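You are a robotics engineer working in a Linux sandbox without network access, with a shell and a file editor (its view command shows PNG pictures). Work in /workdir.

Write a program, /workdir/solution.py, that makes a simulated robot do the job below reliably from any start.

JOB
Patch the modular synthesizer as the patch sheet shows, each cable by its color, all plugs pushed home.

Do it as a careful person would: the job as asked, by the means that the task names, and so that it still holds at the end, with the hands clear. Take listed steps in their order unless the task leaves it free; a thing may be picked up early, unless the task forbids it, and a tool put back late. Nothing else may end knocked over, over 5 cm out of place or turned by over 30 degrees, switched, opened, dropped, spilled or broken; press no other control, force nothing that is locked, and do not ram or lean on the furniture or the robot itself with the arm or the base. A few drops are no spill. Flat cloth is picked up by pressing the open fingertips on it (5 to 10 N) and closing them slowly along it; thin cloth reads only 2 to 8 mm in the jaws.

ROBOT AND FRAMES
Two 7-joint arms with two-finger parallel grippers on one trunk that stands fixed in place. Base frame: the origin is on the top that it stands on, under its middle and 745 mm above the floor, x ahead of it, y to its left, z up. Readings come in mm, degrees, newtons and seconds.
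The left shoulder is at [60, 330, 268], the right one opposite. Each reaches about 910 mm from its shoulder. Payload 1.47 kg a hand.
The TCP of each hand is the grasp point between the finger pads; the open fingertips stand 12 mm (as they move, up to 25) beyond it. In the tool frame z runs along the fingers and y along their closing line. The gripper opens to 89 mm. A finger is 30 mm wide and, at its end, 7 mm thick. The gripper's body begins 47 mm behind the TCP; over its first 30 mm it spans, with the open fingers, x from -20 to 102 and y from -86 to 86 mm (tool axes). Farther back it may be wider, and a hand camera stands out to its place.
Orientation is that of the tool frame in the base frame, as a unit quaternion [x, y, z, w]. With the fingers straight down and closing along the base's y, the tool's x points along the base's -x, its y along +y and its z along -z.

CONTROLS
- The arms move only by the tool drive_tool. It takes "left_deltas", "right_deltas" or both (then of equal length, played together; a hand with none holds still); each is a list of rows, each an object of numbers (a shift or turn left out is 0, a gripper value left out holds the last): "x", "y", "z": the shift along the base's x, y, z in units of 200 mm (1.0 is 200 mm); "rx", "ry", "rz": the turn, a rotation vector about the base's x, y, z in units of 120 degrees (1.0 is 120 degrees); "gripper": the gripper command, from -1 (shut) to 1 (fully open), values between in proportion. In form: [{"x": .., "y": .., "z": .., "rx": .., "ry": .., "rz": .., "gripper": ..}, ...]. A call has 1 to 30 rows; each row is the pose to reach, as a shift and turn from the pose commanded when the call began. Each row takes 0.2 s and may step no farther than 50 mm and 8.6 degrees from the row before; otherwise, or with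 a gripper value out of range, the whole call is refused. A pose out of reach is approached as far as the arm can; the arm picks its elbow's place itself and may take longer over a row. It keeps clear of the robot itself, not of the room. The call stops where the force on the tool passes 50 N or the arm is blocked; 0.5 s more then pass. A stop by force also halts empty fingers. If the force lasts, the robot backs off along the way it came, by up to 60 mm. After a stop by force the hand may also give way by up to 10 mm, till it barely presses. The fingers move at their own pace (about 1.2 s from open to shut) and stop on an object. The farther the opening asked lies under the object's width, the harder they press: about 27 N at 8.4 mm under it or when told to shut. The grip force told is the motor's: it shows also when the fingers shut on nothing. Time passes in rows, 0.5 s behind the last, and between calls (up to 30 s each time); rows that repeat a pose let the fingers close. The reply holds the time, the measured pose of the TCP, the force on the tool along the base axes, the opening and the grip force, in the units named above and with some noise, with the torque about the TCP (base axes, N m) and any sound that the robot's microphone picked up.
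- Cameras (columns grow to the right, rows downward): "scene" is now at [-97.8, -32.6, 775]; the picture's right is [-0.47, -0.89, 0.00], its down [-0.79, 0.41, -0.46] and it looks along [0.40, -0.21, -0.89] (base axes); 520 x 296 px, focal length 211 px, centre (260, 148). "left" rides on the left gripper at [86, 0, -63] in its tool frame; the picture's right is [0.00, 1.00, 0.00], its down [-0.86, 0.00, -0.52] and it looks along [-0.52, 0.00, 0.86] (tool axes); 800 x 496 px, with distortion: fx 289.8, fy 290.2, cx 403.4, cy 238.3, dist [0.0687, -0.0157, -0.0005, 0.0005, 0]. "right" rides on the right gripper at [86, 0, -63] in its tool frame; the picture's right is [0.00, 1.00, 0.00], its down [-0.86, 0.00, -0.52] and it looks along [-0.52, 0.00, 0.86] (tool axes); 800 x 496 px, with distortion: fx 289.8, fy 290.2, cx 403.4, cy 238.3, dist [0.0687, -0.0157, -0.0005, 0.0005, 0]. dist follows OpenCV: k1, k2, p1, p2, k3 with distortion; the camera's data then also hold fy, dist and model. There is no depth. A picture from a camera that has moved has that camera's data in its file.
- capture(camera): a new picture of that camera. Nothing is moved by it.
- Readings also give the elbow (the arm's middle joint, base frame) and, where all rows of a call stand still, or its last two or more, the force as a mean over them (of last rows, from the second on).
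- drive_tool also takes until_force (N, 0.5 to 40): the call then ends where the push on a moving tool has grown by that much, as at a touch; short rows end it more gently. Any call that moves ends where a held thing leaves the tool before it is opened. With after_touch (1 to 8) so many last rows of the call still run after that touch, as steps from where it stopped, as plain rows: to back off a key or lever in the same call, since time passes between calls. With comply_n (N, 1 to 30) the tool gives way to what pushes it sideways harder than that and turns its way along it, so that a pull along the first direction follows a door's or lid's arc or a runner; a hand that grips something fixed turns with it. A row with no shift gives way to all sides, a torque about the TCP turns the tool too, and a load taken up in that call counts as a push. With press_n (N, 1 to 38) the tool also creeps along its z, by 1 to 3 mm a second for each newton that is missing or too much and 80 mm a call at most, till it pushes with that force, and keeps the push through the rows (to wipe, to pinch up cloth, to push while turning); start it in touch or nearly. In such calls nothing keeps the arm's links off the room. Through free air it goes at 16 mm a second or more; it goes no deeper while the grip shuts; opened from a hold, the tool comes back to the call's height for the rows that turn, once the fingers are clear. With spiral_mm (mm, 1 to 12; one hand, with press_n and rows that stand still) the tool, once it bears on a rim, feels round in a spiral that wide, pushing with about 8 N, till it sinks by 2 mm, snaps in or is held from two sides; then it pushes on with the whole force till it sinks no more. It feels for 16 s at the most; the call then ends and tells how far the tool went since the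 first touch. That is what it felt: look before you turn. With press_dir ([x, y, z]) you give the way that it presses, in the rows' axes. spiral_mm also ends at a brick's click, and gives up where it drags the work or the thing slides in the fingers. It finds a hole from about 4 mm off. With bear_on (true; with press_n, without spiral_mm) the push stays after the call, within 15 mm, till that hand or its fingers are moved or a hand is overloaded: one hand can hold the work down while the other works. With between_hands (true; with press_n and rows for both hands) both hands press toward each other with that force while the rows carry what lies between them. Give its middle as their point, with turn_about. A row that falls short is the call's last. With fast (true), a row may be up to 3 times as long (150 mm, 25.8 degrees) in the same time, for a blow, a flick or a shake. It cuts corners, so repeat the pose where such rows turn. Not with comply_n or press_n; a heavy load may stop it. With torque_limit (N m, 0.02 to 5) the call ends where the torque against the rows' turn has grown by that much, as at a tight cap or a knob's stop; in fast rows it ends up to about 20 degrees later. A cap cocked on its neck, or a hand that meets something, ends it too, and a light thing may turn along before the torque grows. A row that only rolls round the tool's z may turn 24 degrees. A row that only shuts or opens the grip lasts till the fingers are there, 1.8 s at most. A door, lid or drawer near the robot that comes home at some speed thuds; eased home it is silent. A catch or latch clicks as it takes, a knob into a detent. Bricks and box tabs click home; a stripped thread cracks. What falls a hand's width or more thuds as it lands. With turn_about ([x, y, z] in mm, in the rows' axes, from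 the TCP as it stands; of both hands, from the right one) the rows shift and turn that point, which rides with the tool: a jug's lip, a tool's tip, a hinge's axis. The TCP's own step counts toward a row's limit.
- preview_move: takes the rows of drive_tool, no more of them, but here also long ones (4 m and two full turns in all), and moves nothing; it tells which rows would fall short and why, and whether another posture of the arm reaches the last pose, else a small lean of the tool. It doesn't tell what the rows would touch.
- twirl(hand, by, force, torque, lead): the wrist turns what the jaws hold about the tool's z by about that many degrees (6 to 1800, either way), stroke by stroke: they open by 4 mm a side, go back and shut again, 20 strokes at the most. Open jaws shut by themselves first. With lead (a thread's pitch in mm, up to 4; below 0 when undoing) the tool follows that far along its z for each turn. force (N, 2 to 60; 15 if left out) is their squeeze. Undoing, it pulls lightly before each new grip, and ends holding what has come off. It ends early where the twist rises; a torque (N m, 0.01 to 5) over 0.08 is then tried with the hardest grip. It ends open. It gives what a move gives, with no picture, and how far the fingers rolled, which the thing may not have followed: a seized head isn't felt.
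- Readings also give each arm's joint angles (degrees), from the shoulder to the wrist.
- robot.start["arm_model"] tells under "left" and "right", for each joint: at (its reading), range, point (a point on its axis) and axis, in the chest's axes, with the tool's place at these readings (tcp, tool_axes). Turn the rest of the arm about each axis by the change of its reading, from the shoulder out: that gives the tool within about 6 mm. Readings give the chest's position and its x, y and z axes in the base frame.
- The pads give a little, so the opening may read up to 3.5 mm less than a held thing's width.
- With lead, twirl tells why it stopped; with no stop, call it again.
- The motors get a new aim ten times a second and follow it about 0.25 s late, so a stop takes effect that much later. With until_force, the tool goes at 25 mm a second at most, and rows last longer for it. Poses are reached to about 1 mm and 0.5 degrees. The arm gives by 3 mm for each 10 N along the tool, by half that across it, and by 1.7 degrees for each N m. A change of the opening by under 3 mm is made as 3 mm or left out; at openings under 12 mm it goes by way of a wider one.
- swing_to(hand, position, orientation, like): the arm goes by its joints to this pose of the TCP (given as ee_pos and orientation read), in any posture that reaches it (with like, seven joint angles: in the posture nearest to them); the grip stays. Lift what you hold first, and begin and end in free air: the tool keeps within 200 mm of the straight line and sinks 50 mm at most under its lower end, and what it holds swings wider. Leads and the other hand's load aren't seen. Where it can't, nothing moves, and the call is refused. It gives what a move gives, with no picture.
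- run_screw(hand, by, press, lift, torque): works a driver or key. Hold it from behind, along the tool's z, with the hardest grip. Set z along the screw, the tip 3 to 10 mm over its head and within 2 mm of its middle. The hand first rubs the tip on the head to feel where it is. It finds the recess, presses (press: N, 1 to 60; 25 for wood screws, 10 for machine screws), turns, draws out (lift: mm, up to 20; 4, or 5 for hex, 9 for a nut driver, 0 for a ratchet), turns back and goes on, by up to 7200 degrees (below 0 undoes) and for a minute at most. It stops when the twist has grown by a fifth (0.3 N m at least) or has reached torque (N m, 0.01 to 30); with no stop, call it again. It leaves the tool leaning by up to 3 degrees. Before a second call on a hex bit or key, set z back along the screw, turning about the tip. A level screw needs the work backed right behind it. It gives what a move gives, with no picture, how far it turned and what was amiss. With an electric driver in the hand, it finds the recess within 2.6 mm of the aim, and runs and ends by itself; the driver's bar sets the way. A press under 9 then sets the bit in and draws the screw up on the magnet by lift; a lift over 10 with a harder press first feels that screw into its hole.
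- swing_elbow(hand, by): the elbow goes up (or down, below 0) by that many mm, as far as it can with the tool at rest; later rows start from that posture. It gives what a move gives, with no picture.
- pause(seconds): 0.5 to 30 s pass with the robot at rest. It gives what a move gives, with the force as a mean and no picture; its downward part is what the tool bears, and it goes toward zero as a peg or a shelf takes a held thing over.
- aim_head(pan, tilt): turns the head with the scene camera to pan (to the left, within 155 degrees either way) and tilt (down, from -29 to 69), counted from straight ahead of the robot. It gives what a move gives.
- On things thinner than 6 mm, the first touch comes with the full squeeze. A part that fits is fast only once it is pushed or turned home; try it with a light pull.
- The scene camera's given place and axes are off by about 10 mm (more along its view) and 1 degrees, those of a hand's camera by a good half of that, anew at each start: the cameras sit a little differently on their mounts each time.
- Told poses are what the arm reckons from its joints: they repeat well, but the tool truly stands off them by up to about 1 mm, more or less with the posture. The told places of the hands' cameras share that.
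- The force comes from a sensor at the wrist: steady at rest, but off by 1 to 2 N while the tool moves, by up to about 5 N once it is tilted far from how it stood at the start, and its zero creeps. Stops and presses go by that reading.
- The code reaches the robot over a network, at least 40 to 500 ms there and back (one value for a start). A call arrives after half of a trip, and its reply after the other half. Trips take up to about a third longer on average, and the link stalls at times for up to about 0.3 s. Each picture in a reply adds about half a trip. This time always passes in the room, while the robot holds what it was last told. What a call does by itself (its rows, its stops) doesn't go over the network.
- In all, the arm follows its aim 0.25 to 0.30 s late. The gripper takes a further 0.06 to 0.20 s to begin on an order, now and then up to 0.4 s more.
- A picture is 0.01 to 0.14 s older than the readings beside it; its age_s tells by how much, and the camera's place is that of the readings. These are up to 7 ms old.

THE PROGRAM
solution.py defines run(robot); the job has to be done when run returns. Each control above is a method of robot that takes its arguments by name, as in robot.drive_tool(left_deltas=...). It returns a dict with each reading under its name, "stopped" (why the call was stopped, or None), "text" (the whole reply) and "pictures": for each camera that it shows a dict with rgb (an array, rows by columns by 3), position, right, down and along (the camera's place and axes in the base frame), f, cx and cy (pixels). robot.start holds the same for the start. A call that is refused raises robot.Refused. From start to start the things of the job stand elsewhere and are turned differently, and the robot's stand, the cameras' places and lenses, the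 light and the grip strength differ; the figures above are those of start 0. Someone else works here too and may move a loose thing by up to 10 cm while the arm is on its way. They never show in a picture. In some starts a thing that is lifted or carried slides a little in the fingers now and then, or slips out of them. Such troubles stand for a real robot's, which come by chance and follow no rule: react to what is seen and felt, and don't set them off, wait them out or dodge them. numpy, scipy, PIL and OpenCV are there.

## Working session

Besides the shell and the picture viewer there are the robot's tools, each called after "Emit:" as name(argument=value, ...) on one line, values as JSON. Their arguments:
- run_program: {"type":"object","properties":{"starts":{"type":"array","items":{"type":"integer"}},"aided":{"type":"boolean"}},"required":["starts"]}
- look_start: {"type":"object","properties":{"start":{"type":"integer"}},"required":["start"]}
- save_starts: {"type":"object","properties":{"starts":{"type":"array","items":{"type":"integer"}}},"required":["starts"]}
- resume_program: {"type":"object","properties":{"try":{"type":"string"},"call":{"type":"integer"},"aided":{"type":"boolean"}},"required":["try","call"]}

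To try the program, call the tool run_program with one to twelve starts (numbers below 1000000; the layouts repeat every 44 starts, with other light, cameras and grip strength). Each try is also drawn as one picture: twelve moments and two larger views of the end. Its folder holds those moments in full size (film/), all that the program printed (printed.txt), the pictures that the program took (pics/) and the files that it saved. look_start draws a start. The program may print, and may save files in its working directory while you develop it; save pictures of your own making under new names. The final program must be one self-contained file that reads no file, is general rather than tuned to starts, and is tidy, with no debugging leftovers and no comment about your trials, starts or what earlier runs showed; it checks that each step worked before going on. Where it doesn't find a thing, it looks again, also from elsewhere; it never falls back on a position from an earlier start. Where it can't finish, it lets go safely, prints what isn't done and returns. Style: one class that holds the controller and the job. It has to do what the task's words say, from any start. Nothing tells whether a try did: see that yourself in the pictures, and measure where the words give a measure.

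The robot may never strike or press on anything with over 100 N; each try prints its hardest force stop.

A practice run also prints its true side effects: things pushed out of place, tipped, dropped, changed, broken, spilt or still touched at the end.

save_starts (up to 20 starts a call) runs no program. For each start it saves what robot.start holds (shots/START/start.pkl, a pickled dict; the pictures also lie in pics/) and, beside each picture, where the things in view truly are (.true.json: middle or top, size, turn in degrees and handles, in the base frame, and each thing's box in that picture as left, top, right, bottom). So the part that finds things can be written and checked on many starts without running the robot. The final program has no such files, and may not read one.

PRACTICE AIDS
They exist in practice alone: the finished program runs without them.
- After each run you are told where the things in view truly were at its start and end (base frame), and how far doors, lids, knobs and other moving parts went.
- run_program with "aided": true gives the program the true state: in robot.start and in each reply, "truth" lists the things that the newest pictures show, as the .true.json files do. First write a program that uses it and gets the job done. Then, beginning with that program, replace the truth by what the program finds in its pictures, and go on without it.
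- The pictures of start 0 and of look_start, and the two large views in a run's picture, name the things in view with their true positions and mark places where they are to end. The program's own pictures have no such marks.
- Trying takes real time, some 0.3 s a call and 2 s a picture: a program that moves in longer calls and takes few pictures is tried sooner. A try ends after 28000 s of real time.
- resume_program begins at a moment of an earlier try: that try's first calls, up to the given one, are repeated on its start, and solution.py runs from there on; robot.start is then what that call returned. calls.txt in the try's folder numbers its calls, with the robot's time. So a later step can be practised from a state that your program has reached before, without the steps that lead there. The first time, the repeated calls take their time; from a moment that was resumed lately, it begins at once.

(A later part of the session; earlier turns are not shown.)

```bash
cd /workdir && wc -l dev/core.py && sed -n 1,420p dev/core.py
```

```text
891 dev/core.py
"""Patch a modular synthesizer as its patch sheet shows.

The left hand's camera reads the sheet; the right hand does the rest. It takes a plug
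with the fingers leaning far over, so that the plug can be stood upright over its jack.
A plug that can't be taken that way, or whose cable is too short for the other plug to
go to its jack, is first laid down at a better place.

Lengths are in mm, angles in degrees. A hand's pose is (x, y, z, yaw, tilt, roll): yaw
is the bearing of its camera side, and tilt leans the wrist toward that side. A plug is
given by the middle of its barrel's front face and by its axis toward the tip.
"""
from types import SimpleNamespace

import cv2
import numpy as np
from scipy.optimize import least_squares
from scipy.spatial.transform import Rotation

UP = np.array([0.0, 0.0, 1.0])

# The panel, from the middle of its long row of jacks: x toward the knobs, y to the left.
JACK_NAMES = ("CLOCK GATE", "CLOCK RESET", "WOBBLE SINE", "WOBBLE SQUARE", "OSCILLATOR PITCH",
              "OSCILLATOR RAMP", "FILTER IN", "FILTER OUT", "ENVELOPE GATE", "ENVELOPE OUT",
              "AMPLIFIER IN", "AMPLIFIER OUT", "OSCILLATOR PULSE", "FILTER SWEEP",
              "AMPLIFIER LEVEL")
JACKS = np.array([(176 - 32 * k) * 1j for k in range(12)] + [-44 + 32j, -44 - 32j, -44 - 160j])
KNOBS = 52 + 1j * np.arange(-160, 161, 64)
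CASE_FRONT, CASE_BACK, CASE_SIDE, PANEL_SIDE = -80, 95, 204, 192
BOARD_Z, PANEL_Z, CHEEK_Z, KNOB_Z = 9.0, 54.8, 58.0, 67.0
SHEET_LEAN = 30.0

# A plug and its cable.
PIN, BARREL, BOOT, RADIUS = 14.0, 26.0, 10.0, 5.0
CABLE_SPAN = 285.0
# Per colour: lowest and highest hue, and the saturation at which it counts half.
COLOURS = {"red": (-22, 8, 0.42), "yellow": (42, 68, 0.5), "green": (105, 175, 0.35),
           "blue": (203, 238, 0.48), "pink": (-85, -24, 0.28)}

# The hand.
FULL_OPENING, PLUG_OPENING = 88.7, 24.0
PAD_HALF_WIDTH, PAD_END = 16.0, 25.0
WRIST_BACK, WRIST_ASIDE, WRIST_NEAREST = 247.0, 76.0, 150.0
TRAVEL_Z = 185.0
# Grasps: the hand's yaw from the tip's bearing, its tilt, and the TCP's way behind the
# barrel's front.
PATCHING_GRASP = (0, -60, 35.0)
CARRYING_GRASPS = ((0, 0, 14.0), (180, 0, 14.0), (0, -14, 14.0), (180, -14, 12.0),
                   (0, -30, 12.0), (180, -30, 14.0), PATCHING_GRASP)


def unit(vector):
    return vector / np.linalg.norm(vector, axis=-1, keepdims=True)


def wrap(angle):
    return (angle + 180) % 360 - 180


def bearing(vector):
    return np.degrees(np.arctan2(vector[1], vector[0]))


def turn(yaw, tilt=0.0, roll=0.0):
    return Rotation.from_euler("ZYX", [yaw, tilt, roll], degrees=True).as_matrix()


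def tool_axes(pose):
    return turn(*pose[3:]) * [1, -1, -1]


def make_pose(point, yaw, tilt):
    return np.array([*point, yaw, tilt, 0.0])


def raised(pose, by):
    return pose + [0, 0, by, 0, 0, 0]


def plane(origin, yaw=0.0, tilt=0.0):
    return SimpleNamespace(origin=np.array(origin, float), axes=turn(yaw, tilt), yaw=yaw)


def on_plane(frame, spots, height=0.0):
    """Points in space for spots (x + iy) of a plane."""
    spots = np.asarray(spots)
    local = np.stack([spots.real, spots.imag, np.full(spots.shape, height)], -1)
    return frame.origin + local @ frame.axes.T


def in_plane(frame, points):
    local = (points - frame.origin) @ frame.axes
    return local[..., 0] + 1j * local[..., 1]


def lattice(half_x, half_y, step):
    return (np.arange(-half_x, half_x + step / 2, step)[:, None]
            + 1j * np.arange(-half_y, half_y + step / 2, step))


def barrel_middle(plug):
    return plug.front - BARREL / 2 * plug.axis


def boot_end(plug):
    return plug.front - (BARREL + BOOT) * plug.axis


def settled(plug):
    """The plug put flat on the table, the board or the panel, if it is seen about so."""
    for floor in (0, BOARD_Z, PANEL_Z):
        if abs((plug.front - 14 * plug.axis)[2] - floor - RADIUS) < 4 and abs(plug.axis[2]) < 0.1:
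            plug.front[2], plug.axis = floor + RADIUS, unit(plug.axis * [1, 1, 0])
    return plug


def hand_shell(opening):
    """Points on the outside of the gripper and its camera, in the tool frame."""
    inner = opening / 2
    boxes = [(-16, 16, inner, inner + 7, -15, PAD_END), (-10, 10, inner, inner + 12, -15, 10),
             (-8, 8, inner, inner + 20, -25, -15), (-8, 8, inner, inner + 36, -35, -26),
             (-8, 8, inner, inner + 53, -60, -37), (-18, 30, 0, 52, -110, -50),
             (-38, 38, 0, 45, -200, -140), (-58, -18, 0, 15, -130, -85),
             (74, 96, 0, 20, -105, -71), (96, 112, 0, 20, -105, -88)]
    half = np.concatenate([
        np.stack(np.meshgrid(*[np.linspace(low, high, 2 + int((high - low) // 9))
                               for low, high in np.reshape(box, (3, 2))]), -1).reshape(-1, 3)
        for box in boxes])
    return np.concatenate([half, half * [1, -1, 1]])


def project(view, points):
    local = (points - view.place) @ view.axes
    depth = np.maximum(local[..., 2], 1e-3)
    x, y = local[..., 0] / depth, local[..., 1] / depth
    k1, k2, p1, p2, k3 = view.dist
    r = np.minimum(x * x + y * y, 3.0)
    gain = 1 + r * (k1 + r * (k2 + r * k3))
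    xy = np.clip(x * y, -2, 2)
    bent = np.stack([x * gain + 2 * p1 * xy + p2 * (r + 2 * np.minimum(x * x, r)),
                     y * gain + 2 * p2 * xy + p1 * (r + 2 * np.minimum(y * y, r))], -1)
    return np.clip(bent * view.focal + view.centre, -9999, 9999)


def sample(view, image, points):
    """The image's values at a 2-D array of points; NaN where they aren't in view."""
    return cv2.remap(image, project(view, points).astype(np.float32), None, cv2.INTER_LINEAR,
                     borderMode=cv2.BORDER_CONSTANT, borderValue=(np.nan,) * 3)


def stain(view, colour):
    """How much each pixel is of that colour (0 to 1); NaN behind the fingers."""
    if colour not in view.stains:
        balanced = cv2.GaussianBlur(view.rgb / view.white.astype(np.float32), (0, 0), 0.6)
        hue, saturation, value = cv2.split(cv2.cvtColor(balanced, cv2.COLOR_RGB2HSV))
        low, high, half = COLOURS[colour]
        inside = (high - low) / 2 - abs(wrap(hue - (low + high) / 2))
        share = (np.clip(0.5 + inside / 4, 0, 1) * np.clip(0.5 + (saturation - half) / 0.3, 0, 1)
                 * np.clip((saturation * value - 8) / 10, 0, 1))
        strength = share * saturation * value
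        share *= np.clip(2.2 * strength / (cv2.dilate(strength, np.ones((5, 5))) + 1e-3) - 0.55, 0, 1)
        view.stains[colour] = np.where(view.hidden, np.nan, share).astype(np.float32)
    return view.stains[colour]


def peaks(score, spots, floor, apart):
    """The spots of the score's local maxima, between the lattice's points."""
    def between(before, here, after):
        return (before - after) / (2 * (before - 2 * here + after) - 1e-9)

    top = (score == cv2.dilate(score, np.ones((apart, apart)))) & (score > floor)
    step = (spots[1, 0] - spots[0, 0]).real
    return np.array([spots[i, j] + step * (between(*score[i - 1:i + 2, j])
                                           + 1j * between(*score[i, j - 1:j + 2]))
                     for i, j in np.argwhere(top[1:-1, 1:-1]) + 1], complex)


def find_rings(view, frame, spots):
    """Empty jacks: flat rings with a dark hole."""
    step = (spots[1, 0] - spots[0, 0]).real
    radius = abs(lattice(8.0, 8.0, step))
    inside = (radius < 8.3).astype(np.float32)
    blur = np.clip(0.8 * np.linalg.norm(frame.origin - view.place) / view.focal[0], 0.35, 0.8)
    shapes = [inside] + [cv2.GaussianBlur((radius < r) * 1.0, (0, 0), blur / step) * inside
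                         for r in (6.0, 2.1)]
    basis, upper = np.linalg.qr(np.reshape(shapes, (3, -1)).T)
    basis = (basis * np.sign(np.diag(upper))).T.reshape(3, *radius.shape).astype(np.float32)
    image = np.nan_to_num(sample(view, view.rgb.mean(2), on_plane(frame, spots)) - 100)
    level, ring, hole = (cv2.filter2D(image, -1, kernel) for kernel in basis)
    spread = abs(cv2.filter2D(image * image, -1, inside) - level ** 2) + 4 * inside.sum()
    explained = (ring ** 2 + hole ** 2) / spread * (hole < -0.1 * abs(ring))
    return peaks(explained, spots, 0.6, len(radius) // 2)


def find_dots(view, frame, spots):
    """The coloured dots of the sheet's diagram."""
    radius = abs(lattice(13.0, 13.0, (spots[1, 0] - spots[0, 0]).real))
    disc, around = radius < 6, (radius > 10) & (radius < 13)
    vividness = np.ptp(view.rgb, axis=2) / (view.rgb.max(2) + 20)
    image = np.nan_to_num(sample(view, vividness, on_plane(frame, spots)))
    score = cv2.filter2D(image, -1, (disc / disc.sum() - around / around.sum()).astype(np.float32))
    return peaks(score, spots, 0.13, len(radius))


def match_layout(view, frame, marks, slack):
    """Lay the panel's pattern of jacks and stripes over marks seen in a plane.

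    The layout is `gain * JACKS + shift`; `found` maps jacks to their marks.
    """
    first, second = np.triu_indices(len(marks), 1)
    one, other = np.nonzero(abs(JACKS[:, None] - JACKS) > 60)
    gain = (marks[first] - marks[second])[:, None] / (JACKS[one] - JACKS[other])
    shift = marks[first][:, None] - gain * JACKS[one]
    likely = (abs(np.log(abs(gain))) < slack) & (abs(np.angle(gain)) < 0.6)
    gain, shift = gain[likely][:20000, None], shift[likely][:20000, None]
    if not len(gain):
        return None
    gaps = abs((gain * JACKS + shift)[..., None] - marks)
    hits = np.clip(1.5 - gaps.min(2) / 4, 0, 1).sum(1)
    seams = (np.arange(-60, 80, 20)[:, None] + 1j * np.arange(128, -129, -64)).ravel()
    shade = np.log(view.rgb.mean(2) + 10)
    left, right = (sample(view, shade, on_plane(frame, gain * (seams + side) + shift))
                   for side in (7j, -7j))
    contrast = (right - left) * np.tile([2, -2, 2, -2, 2], 7)
    stripes = np.nan_to_num(np.clip(contrast, -1, 1)).mean(1)
    best = (hits + 8 * stripes).argmax()
    found = {k: marks[gap.argmin()] for k, gap in enumerate(gaps[best]) if gap.min() < 5}
    if len(found) < 4 or stripes[best] < 0.3:
        return None
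    gain, shift = np.polyfit(JACKS[list(found)], list(found.values()), 1)
    return SimpleNamespace(gain=gain, shift=shift, found=found, frame=frame,
                           score=hits[best] + 8 * stripes[best])


def colour_cast(view, layout):
    """The colour of the light modules, which stands for white."""
    spots = lattice(12, 24, 4).ravel() + 26 + 1j * np.array([[96], [-32], [-160]])
    points = on_plane(layout.frame, layout.gain * spots + layout.shift)
    colours = sample(view, view.rgb, points).reshape(-1, 3)
    colours = colours[np.isfinite(colours).all(1)] + 1
    return np.median(colours / colours.mean(1, keepdims=True), 0)


def outline_gap(view, pixels, front, axis, with_cable):
    """How far the pixels lie outside the plug's outline."""
    across = unit(np.cross(axis, front - view.place))
    angles = np.linspace(0, 2 * np.pi, 12, endpoint=False)[:, None]
    ring = np.cos(angles) * across + np.sin(angles) * np.cross(axis, across)
    parts = [((0, RADIUS), (BARREL, RADIUS)), ((BARREL, 4.0), (BARREL + BOOT, 2.7))]
    if with_cable:
        parts.append(((BARREL + BOOT, 2.0), (BARREL + BOOT + 12, 2.0)))
    gaps = []
    for part in parts:
        corners = project(view, np.concatenate([front - back * axis + r * ring for back, r in part]))
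        hull = corners[cv2.convexHull(corners.astype(np.float32), returnPoints=False)[:, 0]]
        edges = np.roll(hull, -1, 0) - hull
        normals = edges[:, ::-1] * [1, -1] / (np.linalg.norm(edges, axis=1, keepdims=True) + 1e-9)
        gaps.append((pixels @ normals.T - (hull * normals).sum(1)).max(1))
    return np.min(gaps, 0)


def plug_window(view, colour, front, axis, margin):
    """The visible pixels on and round a plug, their stain, and the plug's visible share."""
    ends = project(view, np.array([front, front - (BARREL + BOOT) * axis]))
    scale = view.focal[0] / np.linalg.norm(front - view.place)
    reach = min((RADIUS + margin) * scale * 1.6, 80)
    image = stain(view, colour)
    if (ends < 0).any() or (ends >= image.shape[::-1]).any():
        return None
    low = np.maximum(ends.min(0) - reach, 0).astype(int)
    high = np.minimum(ends.max(0) + reach, image.shape[::-1]).astype(int)
    pixels = np.stack(np.meshgrid(*map(np.arange, low, high)), -1).reshape(-1, 2)
    values = image[pixels[:, 1], pixels[:, 0]]
    gap = outline_gap(view, pixels, front, axis, False)
    behind = (pixels - ends[1]) @ unit(ends[1] - ends[0] + 1e-6) > 0
    keep = (gap < margin * scale) & np.isfinite(values) & ~(behind & (gap > 0))
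    if keep[gap < 0].sum() < max(0.7 * (gap < 0).sum(), 20):
        return None
    return SimpleNamespace(view=view, pixels=pixels[keep], values=values[keep], gap=gap[keep])


def fit_plug(views, colour, front, axis, sigma, upward=UP):
    """Fit the plug's outline to its colour in the views.

    `sigma` tells how far it may be off: along, aside, upward, and its axis aside and upward.
    """
    aside = unit(np.cross(upward, axis))
    basis = np.array([axis, aside, np.cross(axis, aside)])

    def posed(change):
        return front + change[:3] @ basis, unit(axis + np.radians(change[3:]) @ basis[1:])

    def misfit(change, windows, softness):
        gaps = [outline_gap(w.view, w.pixels, *posed(change), True) for w in windows]
        return np.concatenate([0.3 * (0.5 - 0.5 * np.tanh(gap / softness) - w.values)
                               for gap, w in zip(gaps, windows)] + [change / sigma])

    def windows_at(change, margin):
        return [w for view in views if (w := plug_window(view, colour, *posed(change), margin))]

    change = np.zeros(5)
    for margin, softness in ((9, 2.5), (4, 1.2)):
        change = change + least_squares(
            lambda step, *args: misfit(change + step - 1, *args), np.ones(5), diff_step=0.02,
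            args=(windows_at(change, margin), softness), max_nfev=12, xtol=3e-3).x - 1
    qualities = [w.values[w.gap < -0.7].mean() - w.values[w.gap > 1].mean()
                 for w in windows_at(change, 3.5) if (w.gap < -0.7).any() and (w.gap > 1).any()]
    front, axis = posed(change)
    return SimpleNamespace(colour=colour, front=front, axis=axis, views=len(qualities),
                           quality=np.mean(qualities) if qualities else 0.0, change=change)


def plug_guesses(views, colour, middle):
    """Where the views agree on something of a lying plug's colour and shape; best first."""
    spots, patch = lattice(210, 330, 1.5), lattice(30, 30, 1.5)
    kernels = []
    for yaw in range(0, 360, 15):
        local = patch * np.exp(-1j * np.radians(yaw))
        back, aside = 14 - local.real, abs(local.imag)
        radius = np.interp(back, [-1, 0, BARREL, BARREL + 1, BARREL + BOOT, 42], [0, 5, 5, 4, 2.5, 2])
        inside = (aside < radius) & (back < 42)
        around = ~inside & (aside < radius + 5) & (back > -7) & (back < BARREL + BOOT)
        kernels.append((yaw, (inside / inside.sum() - around / around.sum()).astype(np.float32)))
    guesses = []
    for height in (RADIUS, BOARD_Z + RADIUS, 25, 36, 48, PANEL_Z + RADIUS):
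        level = plane([*middle[:2], height])
        layers = np.array([sample(view, stain(view, colour), on_plane(level, spots)) for view in views])
        seen = np.isfinite(layers).sum(0)
        image = (np.nansum(layers, 0) / np.maximum(seen, 2)).astype(np.float32)
        scores = np.array([cv2.filter2D(image, -1, kernel) for _, kernel in kernels])
        score = scores.max(0)
        for i, j in np.argwhere((score == cv2.dilate(score, np.ones((7, 7)))) & (score > 0.36)):
            axis = turn(kernels[scores[:, i, j].argmax()][0])[:, 0]
            guesses.append((score[i, j], on_plane(level, spots[i, j]) + 14 * axis, axis))
    return [guess[1:] for guess in sorted(guesses, key=lambda guess: -guess[0])]


class Patcher:
    """Drives the robot through the job. A step that goes wrong raises RuntimeError."""

    def __init__(self, robot):
        self.robot = robot
        self.reading = robot.start
        self.yaw = {"left": -180.0, "right": -180.0}
        self.shoulder = (np.array(robot.start["chest position"])
                         + robot.start["arm_model"]["right"]["point"][0])
        self.mount = {"left": np.zeros(6), "right": np.zeros(6)}
        self.white = {"left": np.ones(3), "right": np.ones(3)}
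        self.shell = hand_shell(PLUG_OPENING)
        self.sheet = None
        self.panel = None
        self.patch = {}
        self.plugged = {}
        self.last_seen = {}
        self.views = []
        self.held = None

    # ---- the arms

    def pose(self, hand="right"):
        axes = Rotation.from_quat(self.reading[hand + "_orientation"]).as_matrix()
        angles = Rotation.from_matrix(axes * [1, -1, -1]).as_euler("ZYX", degrees=True)
        angles[0] = self.yaw[hand] + wrap(angles[0] - self.yaw[hand])
        return np.array([*self.reading[hand + "_ee_pos"], *angles])

    def force(self):
        return np.array(self.reading["right_contact_force"])

    def drive(self, rows, hand="right", **options):
        self.reading = self.robot.drive_tool(**{hand + "_deltas": rows}, **options)
        return self.reading

    def rows(self, poses, hand="right"):
        here = self.pose(hand)
        rows, twist = [], np.zeros(3)
        for pose in poses:
            short = Rotation.from_matrix(tool_axes(pose) @ tool_axes(here).T).as_rotvec(degrees=True)
            twist = min(short, short - 360 * unit(short + 1e-9), key=lambda way: np.linalg.norm(way - twist))
            values = np.concatenate([(pose[:3] - here[:3]) / 200, twist / 120])
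            rows.append(dict(zip(("x", "y", "z", "rx", "ry", "rz"), values.tolist())))
        return rows

    def path(self, goals, stride, sweep, hand="right"):
        poses = [self.pose(hand)]
        for goal in goals:
            way = goal - poses[-1]
            count = max(np.linalg.norm(way[:3]) / stride, np.linalg.norm(way[3:]) / sweep, 1)
            poses += list(np.linspace(poses[-1], goal, int(np.ceil(count)) + 1)[1:])
        return poses[1:]

    def move(self, *goals, hand="right", stride=40.0, tolerance=4.0):
        """Go through the poses in free air and make sure of having arrived."""
        poses = self.path(goals, stride, 7.5, hand)
        for first in range(0, len(poses), 22):
            leg = poses[first:first + 22]
            start = self.pose(hand)
            stopped = self.drive(self.rows(leg, hand), hand)["stopped"]
            reached = self.reading[hand + "_ee_pos"]
            passed = [start, *leg] if stopped else leg[-1:]
            self.yaw[hand] = min(passed, key=lambda pose: np.linalg.norm(pose[:3] - reached))[3]
            miss = abs(self.pose(hand) - leg[-1]).max()
            if stopped or miss > (tolerance if leg[-1] is poses[-1] else 6):
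                raise RuntimeError(f"the {hand} hand didn't get there ({stopped or 'out of reach'})")

    def feel(self, goal, force, stride=2.0):
        """Go toward the pose till something is touched; tell whether it was."""
        rows = self.rows(self.path([goal], stride, 7.5))
        return bool(self.drive(rows[:30], until_force=force)["stopped"])

    def nudge(self, shift):
        return self.drive(self.rows([self.pose() + [*shift, 0, 0, 0]]))

    def grip(self, opening, hand="right"):
        self.drive([{"gripper": 2 * opening / FULL_OPENING - 1}], hand)

    def reachable(self, *goals):
        reply = self.robot.preview_move(right_deltas=self.rows(self.path(goals, 400, 60)))
        return "fall short" not in reply["text"]

    def wound(self, pose):
        """The pose with its yaw in the wrist's range; None if the arm can hardly take it."""
```

```bash
cd /workdir && sed -n 420,1000p dev/core.py
```

```text
        """The pose with its yaw in the wrist's range; None if the arm can hardly take it."""
        wrist = pose[:3] - WRIST_BACK * tool_axes(pose)[:, 2] - self.shoulder
        twist = wrap(pose[3] - bearing(wrist))
        folded = np.hypot(np.hypot(*wrist[:2]) - WRIST_ASIDE, wrist[2]) < WRIST_NEAREST
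        if folded or abs(twist) > 160:
            return None
        return make_pose(pose[:3], bearing(wrist) + twist, pose[4])

    def route(self, goal, height, turning_y=None):
        """Poses that lead up, over the synthesizer with the hand upright, and down to the goal."""
        here = self.pose()
        above_here, above_goal = (make_pose([*pose[:2], max(pose[2], TRAVEL_Z)], *pose[3:5])
                                  for pose in (here, goal))
        if abs(goal[3] - here[3]) < 50 and abs(goal[4] - here[4]) < 50:
            return [above_here, above_goal, goal]
        upright = []
        for pose, share in ((here, 0.3), (goal, 0.7)):
            point = here[:3] + share * (goal[:3] - here[:3])
            if turning_y is not None:
                point[1] = (point[1] + 3 * turning_y) / 4
            point[0], point[2] = max(point[0], self.shoulder[0] + 205), height
            upright.append(make_pose(point, pose[3], 0))
        return [above_here, *upright, above_goal, goal]

    def travel(self, goal):
        self.move(*self.route(goal, max(goal[2], 230)))

    # ---- the cameras

    def look(self, hand="right"):
        picture = self.robot.capture(camera=hand)["pictures"][hand]
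        axes = np.column_stack([picture["right"], picture["down"], picture["along"]])
        view = SimpleNamespace(
            rgb=picture["rgb"].astype(np.float32), white=self.white[hand], stains={},
            told=(np.array(picture["position"], float), Rotation.from_matrix(axes).as_matrix()),
            focal=np.array([picture["f"], picture.get("fy", picture["f"])]),
            centre=np.array([picture["cx"], picture["cy"]]), dist=picture.get("dist", np.zeros(5)))
        self.place_camera(view, self.mount[hand])
        view.hidden = self.finger_mask(view, hand)
        return view

    @staticmethod
    def place_camera(view, mount):
        place, axes = view.told
        view.place = place + axes @ mount[:3]
        view.axes = axes @ Rotation.from_rotvec(mount[3:], degrees=True).as_matrix()

    def finger_mask(self, view, hand):
        pose, opening = self.pose(hand), self.reading[hand + "_opening"]
        inner, end = opening / 2 + 0.5, PAD_END + 1 - 12 * (opening / FULL_OPENING) ** 2
        outline = np.array([(x, inner + aside, z) for x in (-PAD_HALF_WIDTH, PAD_HALF_WIDTH)
                            for aside, z in ((0, end), (10, end), (0, -45), (55, -45))])
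        mask = np.zeros(view.rgb.shape[:2], np.uint8)
        for side in (1, -1):
            corners = project(view, pose[:3] + (outline * [1, side, 1]) @ tool_axes(pose).T)
            cv2.fillConvexPoly(mask, cv2.convexHull(np.round(corners).astype(np.int32)), 1)
        return mask > 0

    # ---- finding things

    def read_sheet(self):
        """Read the patch from the sheet's diagram, till two views of it agree."""
        self.move(make_pose([*self.pose("left")[:2], 380], -180, 0), hand="left")
        readings = []
        for x, y, tilt in ((300, -130, 25), (320, -220, 25), (330, -40, 25), (270, -200, 15),
                           (260, 20, 15), (350, -150, 32)):
            self.move(make_pose([x, y, 380], -180, tilt), hand="left", tolerance=40)
            patch = self.read_diagram(self.look("left"))
            if patch and patch in readings:
                self.patch = patch
                break
            readings.append(patch)
        self.move(make_pose([330, 400, 400], -100, 0), hand="left", tolerance=40)
        if not self.patch:
            raise RuntimeError("the patch sheet can't be read")

    def read_diagram(self, view):
        layouts = []
        for yaw in range(-24, 25, 6):
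            frame = plane([565, -220, 156], yaw, SHEET_LEAN - 90)
            marks = find_dots(view, frame, lattice(140, 460, 1.0))
            layouts.append(match_layout(view, frame, marks, 0.3))
        if not any(layouts):
            return None
        layout = max(filter(None, layouts), key=lambda layout: layout.score)
        view.white = colour_cast(view, layout)
        spots = [layout.found.get(k, layout.gain * jack + layout.shift) for k, jack in enumerate(JACKS)]
        discs = on_plane(layout.frame, np.array(spots)[:, None] + lattice(3, 3, 1.5).ravel())
        shares = {colour: sample(view, stain(view, colour), discs).mean(1) for colour in COLOURS}
        patch = {colour: np.flatnonzero(share > 0.45).tolist() for colour, share in shares.items()}
        patch = {colour: jacks for colour, jacks in patch.items() if jacks}
        if not np.isfinite(shares["red"]).all() or any(len(jacks) != 2 for jacks in patch.values()):
            return None
        middle = view.place + (on_plane(layout.frame, layout.shift) - view.place) / abs(layout.gain)
        self.sheet = plane(middle, layout.frame.yaw)
        return patch

    def sight_panel(self, view):
        frame = plane([260, -300, PANEL_Z])
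        return match_layout(view, frame, find_rings(view, frame, lattice(190, 400, 0.5)), 0.15)

    def calibrate(self):
        """Find the panel and, from its jacks seen from three sides, how the camera sits."""
        for x, y, yaw in ((275, -400, -90), (300, -300, 0), (280, -520, -90), (300, -150, 0)):
            self.travel(make_pose([x, y, 230], yaw, 0))
            view = self.look()
            layout = self.sight_panel(view)
            if layout and len(layout.found) >= 8:
                break
        else:
            raise RuntimeError("the synthesizer isn't found")
        self.panel = plane(on_plane(layout.frame, layout.shift), np.angle(layout.gain, True))
        self.white["right"] = view.white = colour_cast(view, layout)
        sightings = [(view, layout)]
        for spot, z, yaw, tilt in ((25 - 60j, 135, -85, 0), (20, 130, 0, 30), (40, 150, 0, 5),
                                   (25 + 60j, 135, 85, 0)):
            point = [max(on_plane(self.panel, spot)[0], 285), on_plane(self.panel, spot)[1], z]
            self.move(make_pose(point, yaw, tilt), tolerance=20)
            view = self.look()
            sightings.append((view, self.sight_panel(view)))
        sightings = [(view, list(layout.found),
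                      project(view, on_plane(layout.frame, list(layout.found.values()))))
                     for view, layout in sightings if layout and len(layout.found) >= 6]

        def misfit(guess):
            errors = [guess[4:7] / 7, guess[7:] / 0.6, [(guess[2] - PANEL_Z) / 0.4]]
            for view, jacks, pixels in sightings:
                self.place_camera(view, guess[4:])
                seen = project(view, on_plane(plane(guess[:3], guess[3]), JACKS[jacks]))
                errors.append((seen - pixels).ravel() / 0.5)
            return np.concatenate(errors)

        fit = least_squares(misfit, [*self.panel.origin, self.panel.yaw, *np.zeros(6)], loss="soft_l1")
        if len(sightings) < 3 or np.median(abs(fit.fun)) > 2.5:
            raise RuntimeError("the views of the synthesizer disagree")
        self.panel, self.mount["right"] = plane(fit.x[:3], fit.x[3]), fit.x[4:]

    def track_panel(self, view):
        """Follow the synthesizer, should it have been moved."""
        layout = self.sight_panel(view)
        if layout and len(layout.found) >= 5 and layout.score > 9:
            marks = on_plane(layout.frame, list(layout.found.values()))
            if np.median(abs(in_plane(self.panel, marks) - JACKS[list(layout.found)])) > 4:
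                origin = on_plane(layout.frame, layout.shift)
                self.panel = plane([*origin[:2], self.panel.origin[2]], np.angle(layout.gain, True))

    def vantage(self, aside, yaw=0):
        point = on_plane(self.panel, 45 + 1j * aside)
        return make_pose([max(point[0], 280), point[1], 215], yaw, 0)

    def find_plugs(self, colour, count):
        """Look for that many loose plugs of the colour, first where it was last seen."""
        aside = self.last_seen.get(colour, 0.0)
        places = [(aside - 45, 0), (aside + 45, 0)]
        places.sort(key=lambda place: abs(self.vantage(*place)[1] - self.pose()[1]))
        sweep = sorted(range(-360, 441, 100), key=lambda other: abs(other - aside))
        places += [(other, 0) for other in sweep[:2]] + [(aside - 90, -90), (aside + 90, 90)]
        places += [(other, 0) for other in sorted(sweep[2:])]
        places += [(other, 90 * np.sign(other)) for other in (350, 150, 30, -30, -150, -300)]
        self.views, plugs = [], []
        for place in places:
            self.travel(self.vantage(*place))
            self.views.append(self.look())
            if len(self.views) == 1:
                self.track_panel(self.views[0])
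                continue
            plugs = self.pick_out(colour, plugs)[:count]
            if len(plugs) == count:
                self.last_seen[colour] = np.mean([in_plane(self.panel, p.front).imag for p in plugs])
                break
        return plugs

    def pick_out(self, colour, known):
        """Add the loose plugs that the latest views show to the known ones; best first."""
        views, fits, tried = self.views[-3:], list(known), []
        for front, axis in plug_guesses(views, colour, self.pose()[:3]):
            if len(tried) < 12 and all(np.linalg.norm(front - other) > 8 for other in tried):
                tried.append(front)
                fits.append(fit_plug(views, colour, front, axis, [10, 10, 15, 20, 15]))
        plugs = []
        for plug in sorted(fits, key=lambda plug: -plug.quality):
            others = [barrel_middle(other) for other in plugs]
            others += [on_plane(self.panel, JACKS[jack], BARREL / 2) for jack in self.plugged]
            gaps = [np.linalg.norm(barrel_middle(plug) - other) for other in others]
            if plug.views >= 2 and plug.quality > 0.75 and min(gaps, default=99) > 9:
                plugs.append(plug)
        return plugs

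    def overview(self):
        """Note roughly where along the synthesizer each colour lies."""
        spots = lattice(130, 520, 3.0) + 30
        level = plane([*self.panel.origin[:2], BOARD_Z], self.panel.yaw)
        shares = {colour: np.zeros(spots.shape) for colour in self.patch}
        for aside in (260, -260):
            self.travel(raised(self.vantage(aside), 70))
            view = self.look()
            for colour, share in shares.items():
                image = np.nan_to_num(sample(view, stain(view, colour), on_plane(level, spots)))
                thin = cv2.morphologyEx(image, cv2.MORPH_TOPHAT, np.ones((7, 7)))
                share += (thin > 0.5) * (spots.imag * aside > 0)
        for colour, share in shares.items():
            self.last_seen[colour] = spots[0, np.convolve(share.sum(0), np.hanning(41), "same").argmax()].imag

    # ---- planning

    def ground(self, points, margin=0.0):
        """The height of whatever stands under the points, grown sideways by the margin."""
        spots = in_plane(self.panel, points)
        x, y = spots.real, abs(spots.imag)
        case = (x > CASE_FRONT - margin) & (x < CASE_BACK + margin) & (y < CASE_SIDE + margin)
        height = np.where(case, np.where(y > PANEL_SIDE - margin, CHEEK_Z, PANEL_Z), BOARD_Z)
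        height[abs(spots[..., None] - KNOBS).min(-1) < 11 + margin] = KNOB_Z + 2
        for jack in self.plugged:
            gap = abs(spots - JACKS[jack]) - margin
            height[gap < RADIUS] = PANEL_Z + BARREL
            height[gap < 3] = PANEL_Z + BARREL + BOOT + 4
        spots = in_plane(self.sheet, points)
        slope = self.sheet.origin[2] + (spots.real + 25) / np.tan(np.radians(SHEET_LEAN))
        return np.maximum(height, np.where(abs(spots.imag) < 240, np.minimum(slope, 290), 0))

    def is_clear(self, pose, margin=3.0, floor=None):
        """Whether the hand fits there; its fingertips may touch the floor given."""
        points = pose[:3] + self.shell @ tool_axes(pose).T
        ground = self.ground(points, margin)
        above = points[:, 2] > ground
        return (above if floor is None else above | (ground < floor + 3)).all()

    def grasp_pose(self, plug, grasp):
        """The pose in which the fingertips touch the plug's support; None if the hand can't."""
        yaw, tilt, back = grasp
        pose = make_pose(plug.front, bearing(plug.axis) + yaw, tilt)
        pose[:2] -= back * unit(plug.axis[:2])
        floor = (plug.front - 18 * plug.axis)[2] - RADIUS
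        lean = np.radians(abs(tilt))
        pose[2] = floor + PAD_END * np.cos(lean) + PAD_HALF_WIDTH * np.sin(lean)
        pose = self.wound(pose)
        return pose if pose is not None and self.is_clear(pose, floor=floor) else None

    def can_take(self, plug, grasp):
        pose = self.grasp_pose(plug, grasp)
        return pose is not None and self.reachable(*self.route(pose, 230))

    def clutter(self, level, spots):
        """How much colour the latest views show on a level; 1 where none of them sees it."""
        layers = []
        for view in self.views:
            balanced = cv2.GaussianBlur(view.rgb / view.white.astype(np.float32), (0, 0), 0.6)
            vividness = np.ptp(balanced, axis=2) / (balanced.max(2) + 30)
            vivid = np.where(view.hidden, np.nan, vividness > 0.27).astype(np.float32)
            layers.append(sample(view, vivid, on_plane(level, spots)))
        return np.nan_to_num(np.fmin.reduce(layers), nan=1.0)

    def stations(self, plug, anchor, jacks):
        """Free places to lay the plug down within its cable's reach of the anchor; best first."""
        spots, patch = lattice(130, 450, 2.0), lattice(40, 40, 2.0)
        options = []
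        for floor in (BOARD_Z, PANEL_Z):
            level = plane([*self.panel.origin[:2], floor + 2], self.panel.yaw)
            points = on_plane(level, spots)
            taken = (self.clutter(level, spots) > 0.5) | (self.ground(points) != floor)
            taken |= abs(spots[..., None] - JACKS[jacks]).min(-1) < 32
            for yaw in range(0, 360, 15):
                local = patch * np.exp(-1j * np.radians(yaw))
                footprint = ((abs(local.real) < 36) & (abs(local.imag) < 23)).astype(np.uint8)
                free = cv2.dilate(taken.astype(np.uint8), footprint, borderValue=1) == 0
                axis = turn(self.panel.yaw + yaw)[:, 0]
                middles = points[::3, ::3][free[::3, ::3]] + 3 * UP
                boots = middles - 22 * axis
                to_anchor = np.linalg.norm(anchor - boots, axis=1)
                to_jack = abs(in_plane(self.panel, boots)[:, None] - JACKS[jacks]).min(1)
                cost = (np.maximum(to_jack, CABLE_SPAN - 30) + 0.5 * np.maximum(to_anchor, 230)
                        + 0.05 * np.linalg.norm(middles - plug.front, axis=1)
                        + 10 * unit(anchor - boots) @ axis
                        + 0.1 * abs(wrap(bearing(axis) - bearing(plug.axis))))
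                options += [(c, middle + 14 * axis, axis) for c, middle, span
                            in zip(cost, middles, to_anchor) if span < CABLE_SPAN - 20]
        for _, front, axis in sorted(options, key=lambda option: option[0]):
            yield SimpleNamespace(front=front, axis=axis)

    def plan_carry(self, plug, anchor, jacks):
        """A grasp for the plug, and a place to lay it from where it can be patched."""
        grasps = [grasp for grasp in CARRYING_GRASPS if self.can_take(plug, grasp)]
        previews = 0
        for station in self.stations(plug, anchor, jacks) if grasps else ():
            if self.grasp_pose(station, PATCHING_GRASP) is None:
                continue
            for grasp in grasps:
                if self.grasp_pose(station, grasp) is not None:
                    previews += 1
                    if self.can_take(station, grasp) and self.can_take(station, PATCHING_GRASP):
                        return grasp, station
            if previews > 60:
                break
        return None

    def seated_pose(self, point, yaw):
        """The pose that holds the plug upright with its barrel's front at the point."""
        pose = make_pose(point, yaw, np.degrees(np.arctan2(self.held.axis[0], self.held.axis[2])))
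        pose[:3] -= tool_axes(pose) @ self.held.front
        return pose

    def patching_yaw(self, jack):
        point = on_plane(self.panel, JACKS[jack])
        for margin in (3, 0, -3):
            for yaw in self.panel.yaw + np.array([0, 15, -15, 30, -30, 45, -45, 60, -60]):
                pose = self.seated_pose(point, yaw)
                if self.wound(pose) is not None and self.is_clear(pose, margin, PANEL_Z):
                    return yaw
        return self.panel.yaw

    # ---- handling

    def take(self, plug, grasp):
        """Look at the plug from close by, lower the fingertips round it and shut them."""
        self.grip(PLUG_OPENING + 8)
        self.travel(raised(self.grasp_pose(plug, grasp), 35))
        seen = fit_plug([self.look()], plug.colour, plug.front, plug.axis, [6, 6, 0.1, 10, 0.5])
        pose = self.grasp_pose(seen, grasp)
        if seen.quality < 0.55 or pose is None:
            raise RuntimeError(f"the {plug.colour} plug isn't where it was")
        self.grip(PLUG_OPENING)
        self.move(raised(pose, 22), raised(pose, 9))
        self.feel(raised(pose, -5), 3.0, stride=1.5)
        seen.front[2] += np.clip(self.pose()[2] - pose[2], -2, 2)
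        self.nudge(0.8 * UP)
        self.grip(0)
        pose = self.pose()
        front, axis = (np.array([seen.front - pose[:3], seen.axis]) @ tool_axes(pose)) * [1, 0, 1]
        self.held = SimpleNamespace(colour=plug.colour, front=front, axis=unit(axis))
        self.move(raised(pose, 30), stride=10)
        self.check_hold()

    def check_hold(self):
        if not 7 < self.reading["right_opening"] < 12:
            raise RuntimeError(f"the {self.held.colour} plug isn't in the fingers")

    def see_held(self, view):
        """Where the view shows the plug to be in the fingers."""
        pose = self.pose()
        axes = tool_axes(pose)
        plug = fit_plug([view], self.held.colour, pose[:3] + axes @ self.held.front,
                        axes @ self.held.axis, [5, 2, 0.3, 1, 0.5], upward=axes[:, 0])
        front, axis = (np.array([plug.front - pose[:3], plug.axis]) @ axes) * [1, 0, 1]
        return SimpleNamespace(colour=plug.colour, front=front, axis=unit(axis),
                               quality=plug.quality, change=plug.change)

    def carry(self, goal, anchor):
        """Take the held plug to the goal without pulling on its cable's other end."""
        poses = self.route(goal, TRAVEL_Z, anchor[1])
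        for pose in poses[1:-2]:
            slack = max(CABLE_SPAN ** 2 - np.sum((pose[:2] - anchor[:2]) ** 2), 0)
            pose[2] = np.clip(anchor[2] + np.sqrt(slack) - 20, TRAVEL_Z, 300)
        for pose in (poses[0], poses[-2]):
            slack = max(CABLE_SPAN ** 2 - np.sum((pose[:2] - anchor[:2]) ** 2), 0)
            pose[2] = np.clip(anchor[2] + np.sqrt(slack), 140, pose[2])
        self.move(*poses, stride=25)
        self.check_hold()

    def let_go(self):
        self.grip(PLUG_OPENING)
        self.held = None
        pose = self.pose()
        back = -20 * tool_axes(pose)[:, 2] + 45 * UP
        self.move(pose + [*back, 0, 0, 0], stride=15, tolerance=10)

    def lay_down(self, station, grasp, anchor):
        pose = self.grasp_pose(station, grasp)
        self.carry(raised(pose, 12), anchor)
        self.feel(raised(pose, -10), 3.0, stride=1.5)
        self.nudge(0.8 * UP)
        self.let_go()

    def aim(self, view, jack):
        """Where the view shows the jack to be, going by its neighbours if it is covered."""
        frame = plane(on_plane(self.panel, JACKS[jack]), self.panel.yaw)
        marks = find_rings(view, frame, lattice(62, 112, 0.25)) + JACKS[jack]
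        offsets = [(abs(spot - JACKS[jack]), mark - spot) for spot in JACKS for mark in marks
                   if abs(mark - spot) < 6]
        if not offsets:
            return None
        weights = [1 / (distance + 8) ** 2 for distance, _ in offsets]
        return on_plane(frame, np.average([offset for _, offset in offsets], weights=weights))

    def plug_in(self, jack, anchor):
        yaw = self.patching_yaw(jack)
        point = on_plane(self.panel, JACKS[jack])
        hover = self.seated_pose(point + (PIN + 22) * UP, yaw)
        before = self.seated_pose(on_plane(self.panel, -60 + 1j * JACKS[jack].imag, PIN + 45), yaw)
        self.carry(before, anchor)
        self.move(raised(hover, 20), hover, stride=15)
        view = self.look()
        self.held = self.see_held(view)
        seen = self.aim(view, jack)
        point = point if seen is None else seen
        self.move(self.seated_pose(point + (PIN + 4) * UP, yaw), stride=10)
        self.move(self.seated_pose(point + (PIN + 3) * UP, yaw))
        seated = self.seated_pose(point, yaw)
        self.feel(raised(seated, PIN - 6), 6.0, stride=1.0)
        if self.pose()[2] - seated[2] > PIN - 3.5:
            self.look()
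            self.drive([{}] * 3, press_n=10, press_dir=[0, 0, -1], spiral_mm=4)
            if self.pose()[2] - seated[2] > PIN - 3.5:
                raise RuntimeError("the pin doesn't find the jack")
        snapped = False
        for _ in range(14):
            reply = self.nudge([*(self.force()[:2] * 0.08), -2.0])
            snapped |= "snap" in str(reply.get("heard"))
            if self.force()[2] > (18 if snapped else 40) or reply["stopped"]:
                break
        self.nudge(0.18 * self.force()[2] * UP)
        self.plugged[jack] = colour = self.held.colour
        self.let_go()
        plug = fit_plug([self.look()], colour, point, -UP, [5, 1, 0.3, 1, 1], upward=self.panel.axes[:, 0])
        return snapped, plug

    # ---- the job

    def advance(self, colour):
        """Make the next move with the cable: plug one end in, or lay one end somewhere better."""
        jacks = [jack for jack in self.patch[colour] if jack not in self.plugged]
        plugs = self.find_plugs(colour, len(jacks))
        if len(plugs) < len(jacks):
            raise RuntimeError(f"a {colour} plug isn't found")
        fixed = [on_plane(self.panel, JACKS[jack], BARREL + BOOT)
                 for jack in self.patch[colour] if jack in self.plugged]
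        anchors = fixed or [boot_end(plug) for plug in plugs[::-1]]
        target = JACKS[jacks].mean()
        ends = sorted(zip(plugs, anchors), key=lambda end: -abs(in_plane(self.panel, end[0].front) - target))
        for plug, anchor in ends:
            spans = abs(JACKS[jacks] - in_plane(self.panel, anchor))
            if (fixed or spans.min() < CABLE_SPAN) and self.can_take(plug, PATCHING_GRASP):
                self.take(plug, PATCHING_GRASP)
                self.last_seen[colour] = in_plane(self.panel, anchor).imag
                self.plug_in(jacks[spans.argmin()], anchor)
                return
        for plug, anchor in ends:
            plan = self.plan_carry(plug, anchor, jacks)
            if plan:
                grasp, station = plan
                self.take(plug, grasp)
                self.lay_down(station, grasp, anchor)
                laid = [station.front] if fixed else [station.front, anchor]
                self.last_seen[colour] = in_plane(self.panel, np.array(laid)).imag.mean()
                return
        raise RuntimeError(f"no {colour} plug can be taken")

    def recover(self):
        pose = self.pose()
        if self.held is not None:
            self.let_go()
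        self.move(make_pose([*pose[:2], max(pose[2], TRAVEL_Z)], *pose[3:5]), tolerance=50)

    def run(self):
        self.read_sheet()
        self.calibrate()
        self.overview()
        order = sorted(self.patch, key=lambda colour: (JACKS[self.patch[colour]].real.min(),
                                                       abs(np.diff(JACKS[self.patch[colour]])[0])))
        for colour in order:
            for _ in range(7):
                if all(jack in self.plugged for jack in self.patch[colour]):
                    break
                try:
                    self.advance(colour)
                except RuntimeError as trouble:
                    print(trouble)
                    self.recover()
        self.travel(raised(self.vantage(0), 60))


def run(robot):
    Patcher(robot).run()
```

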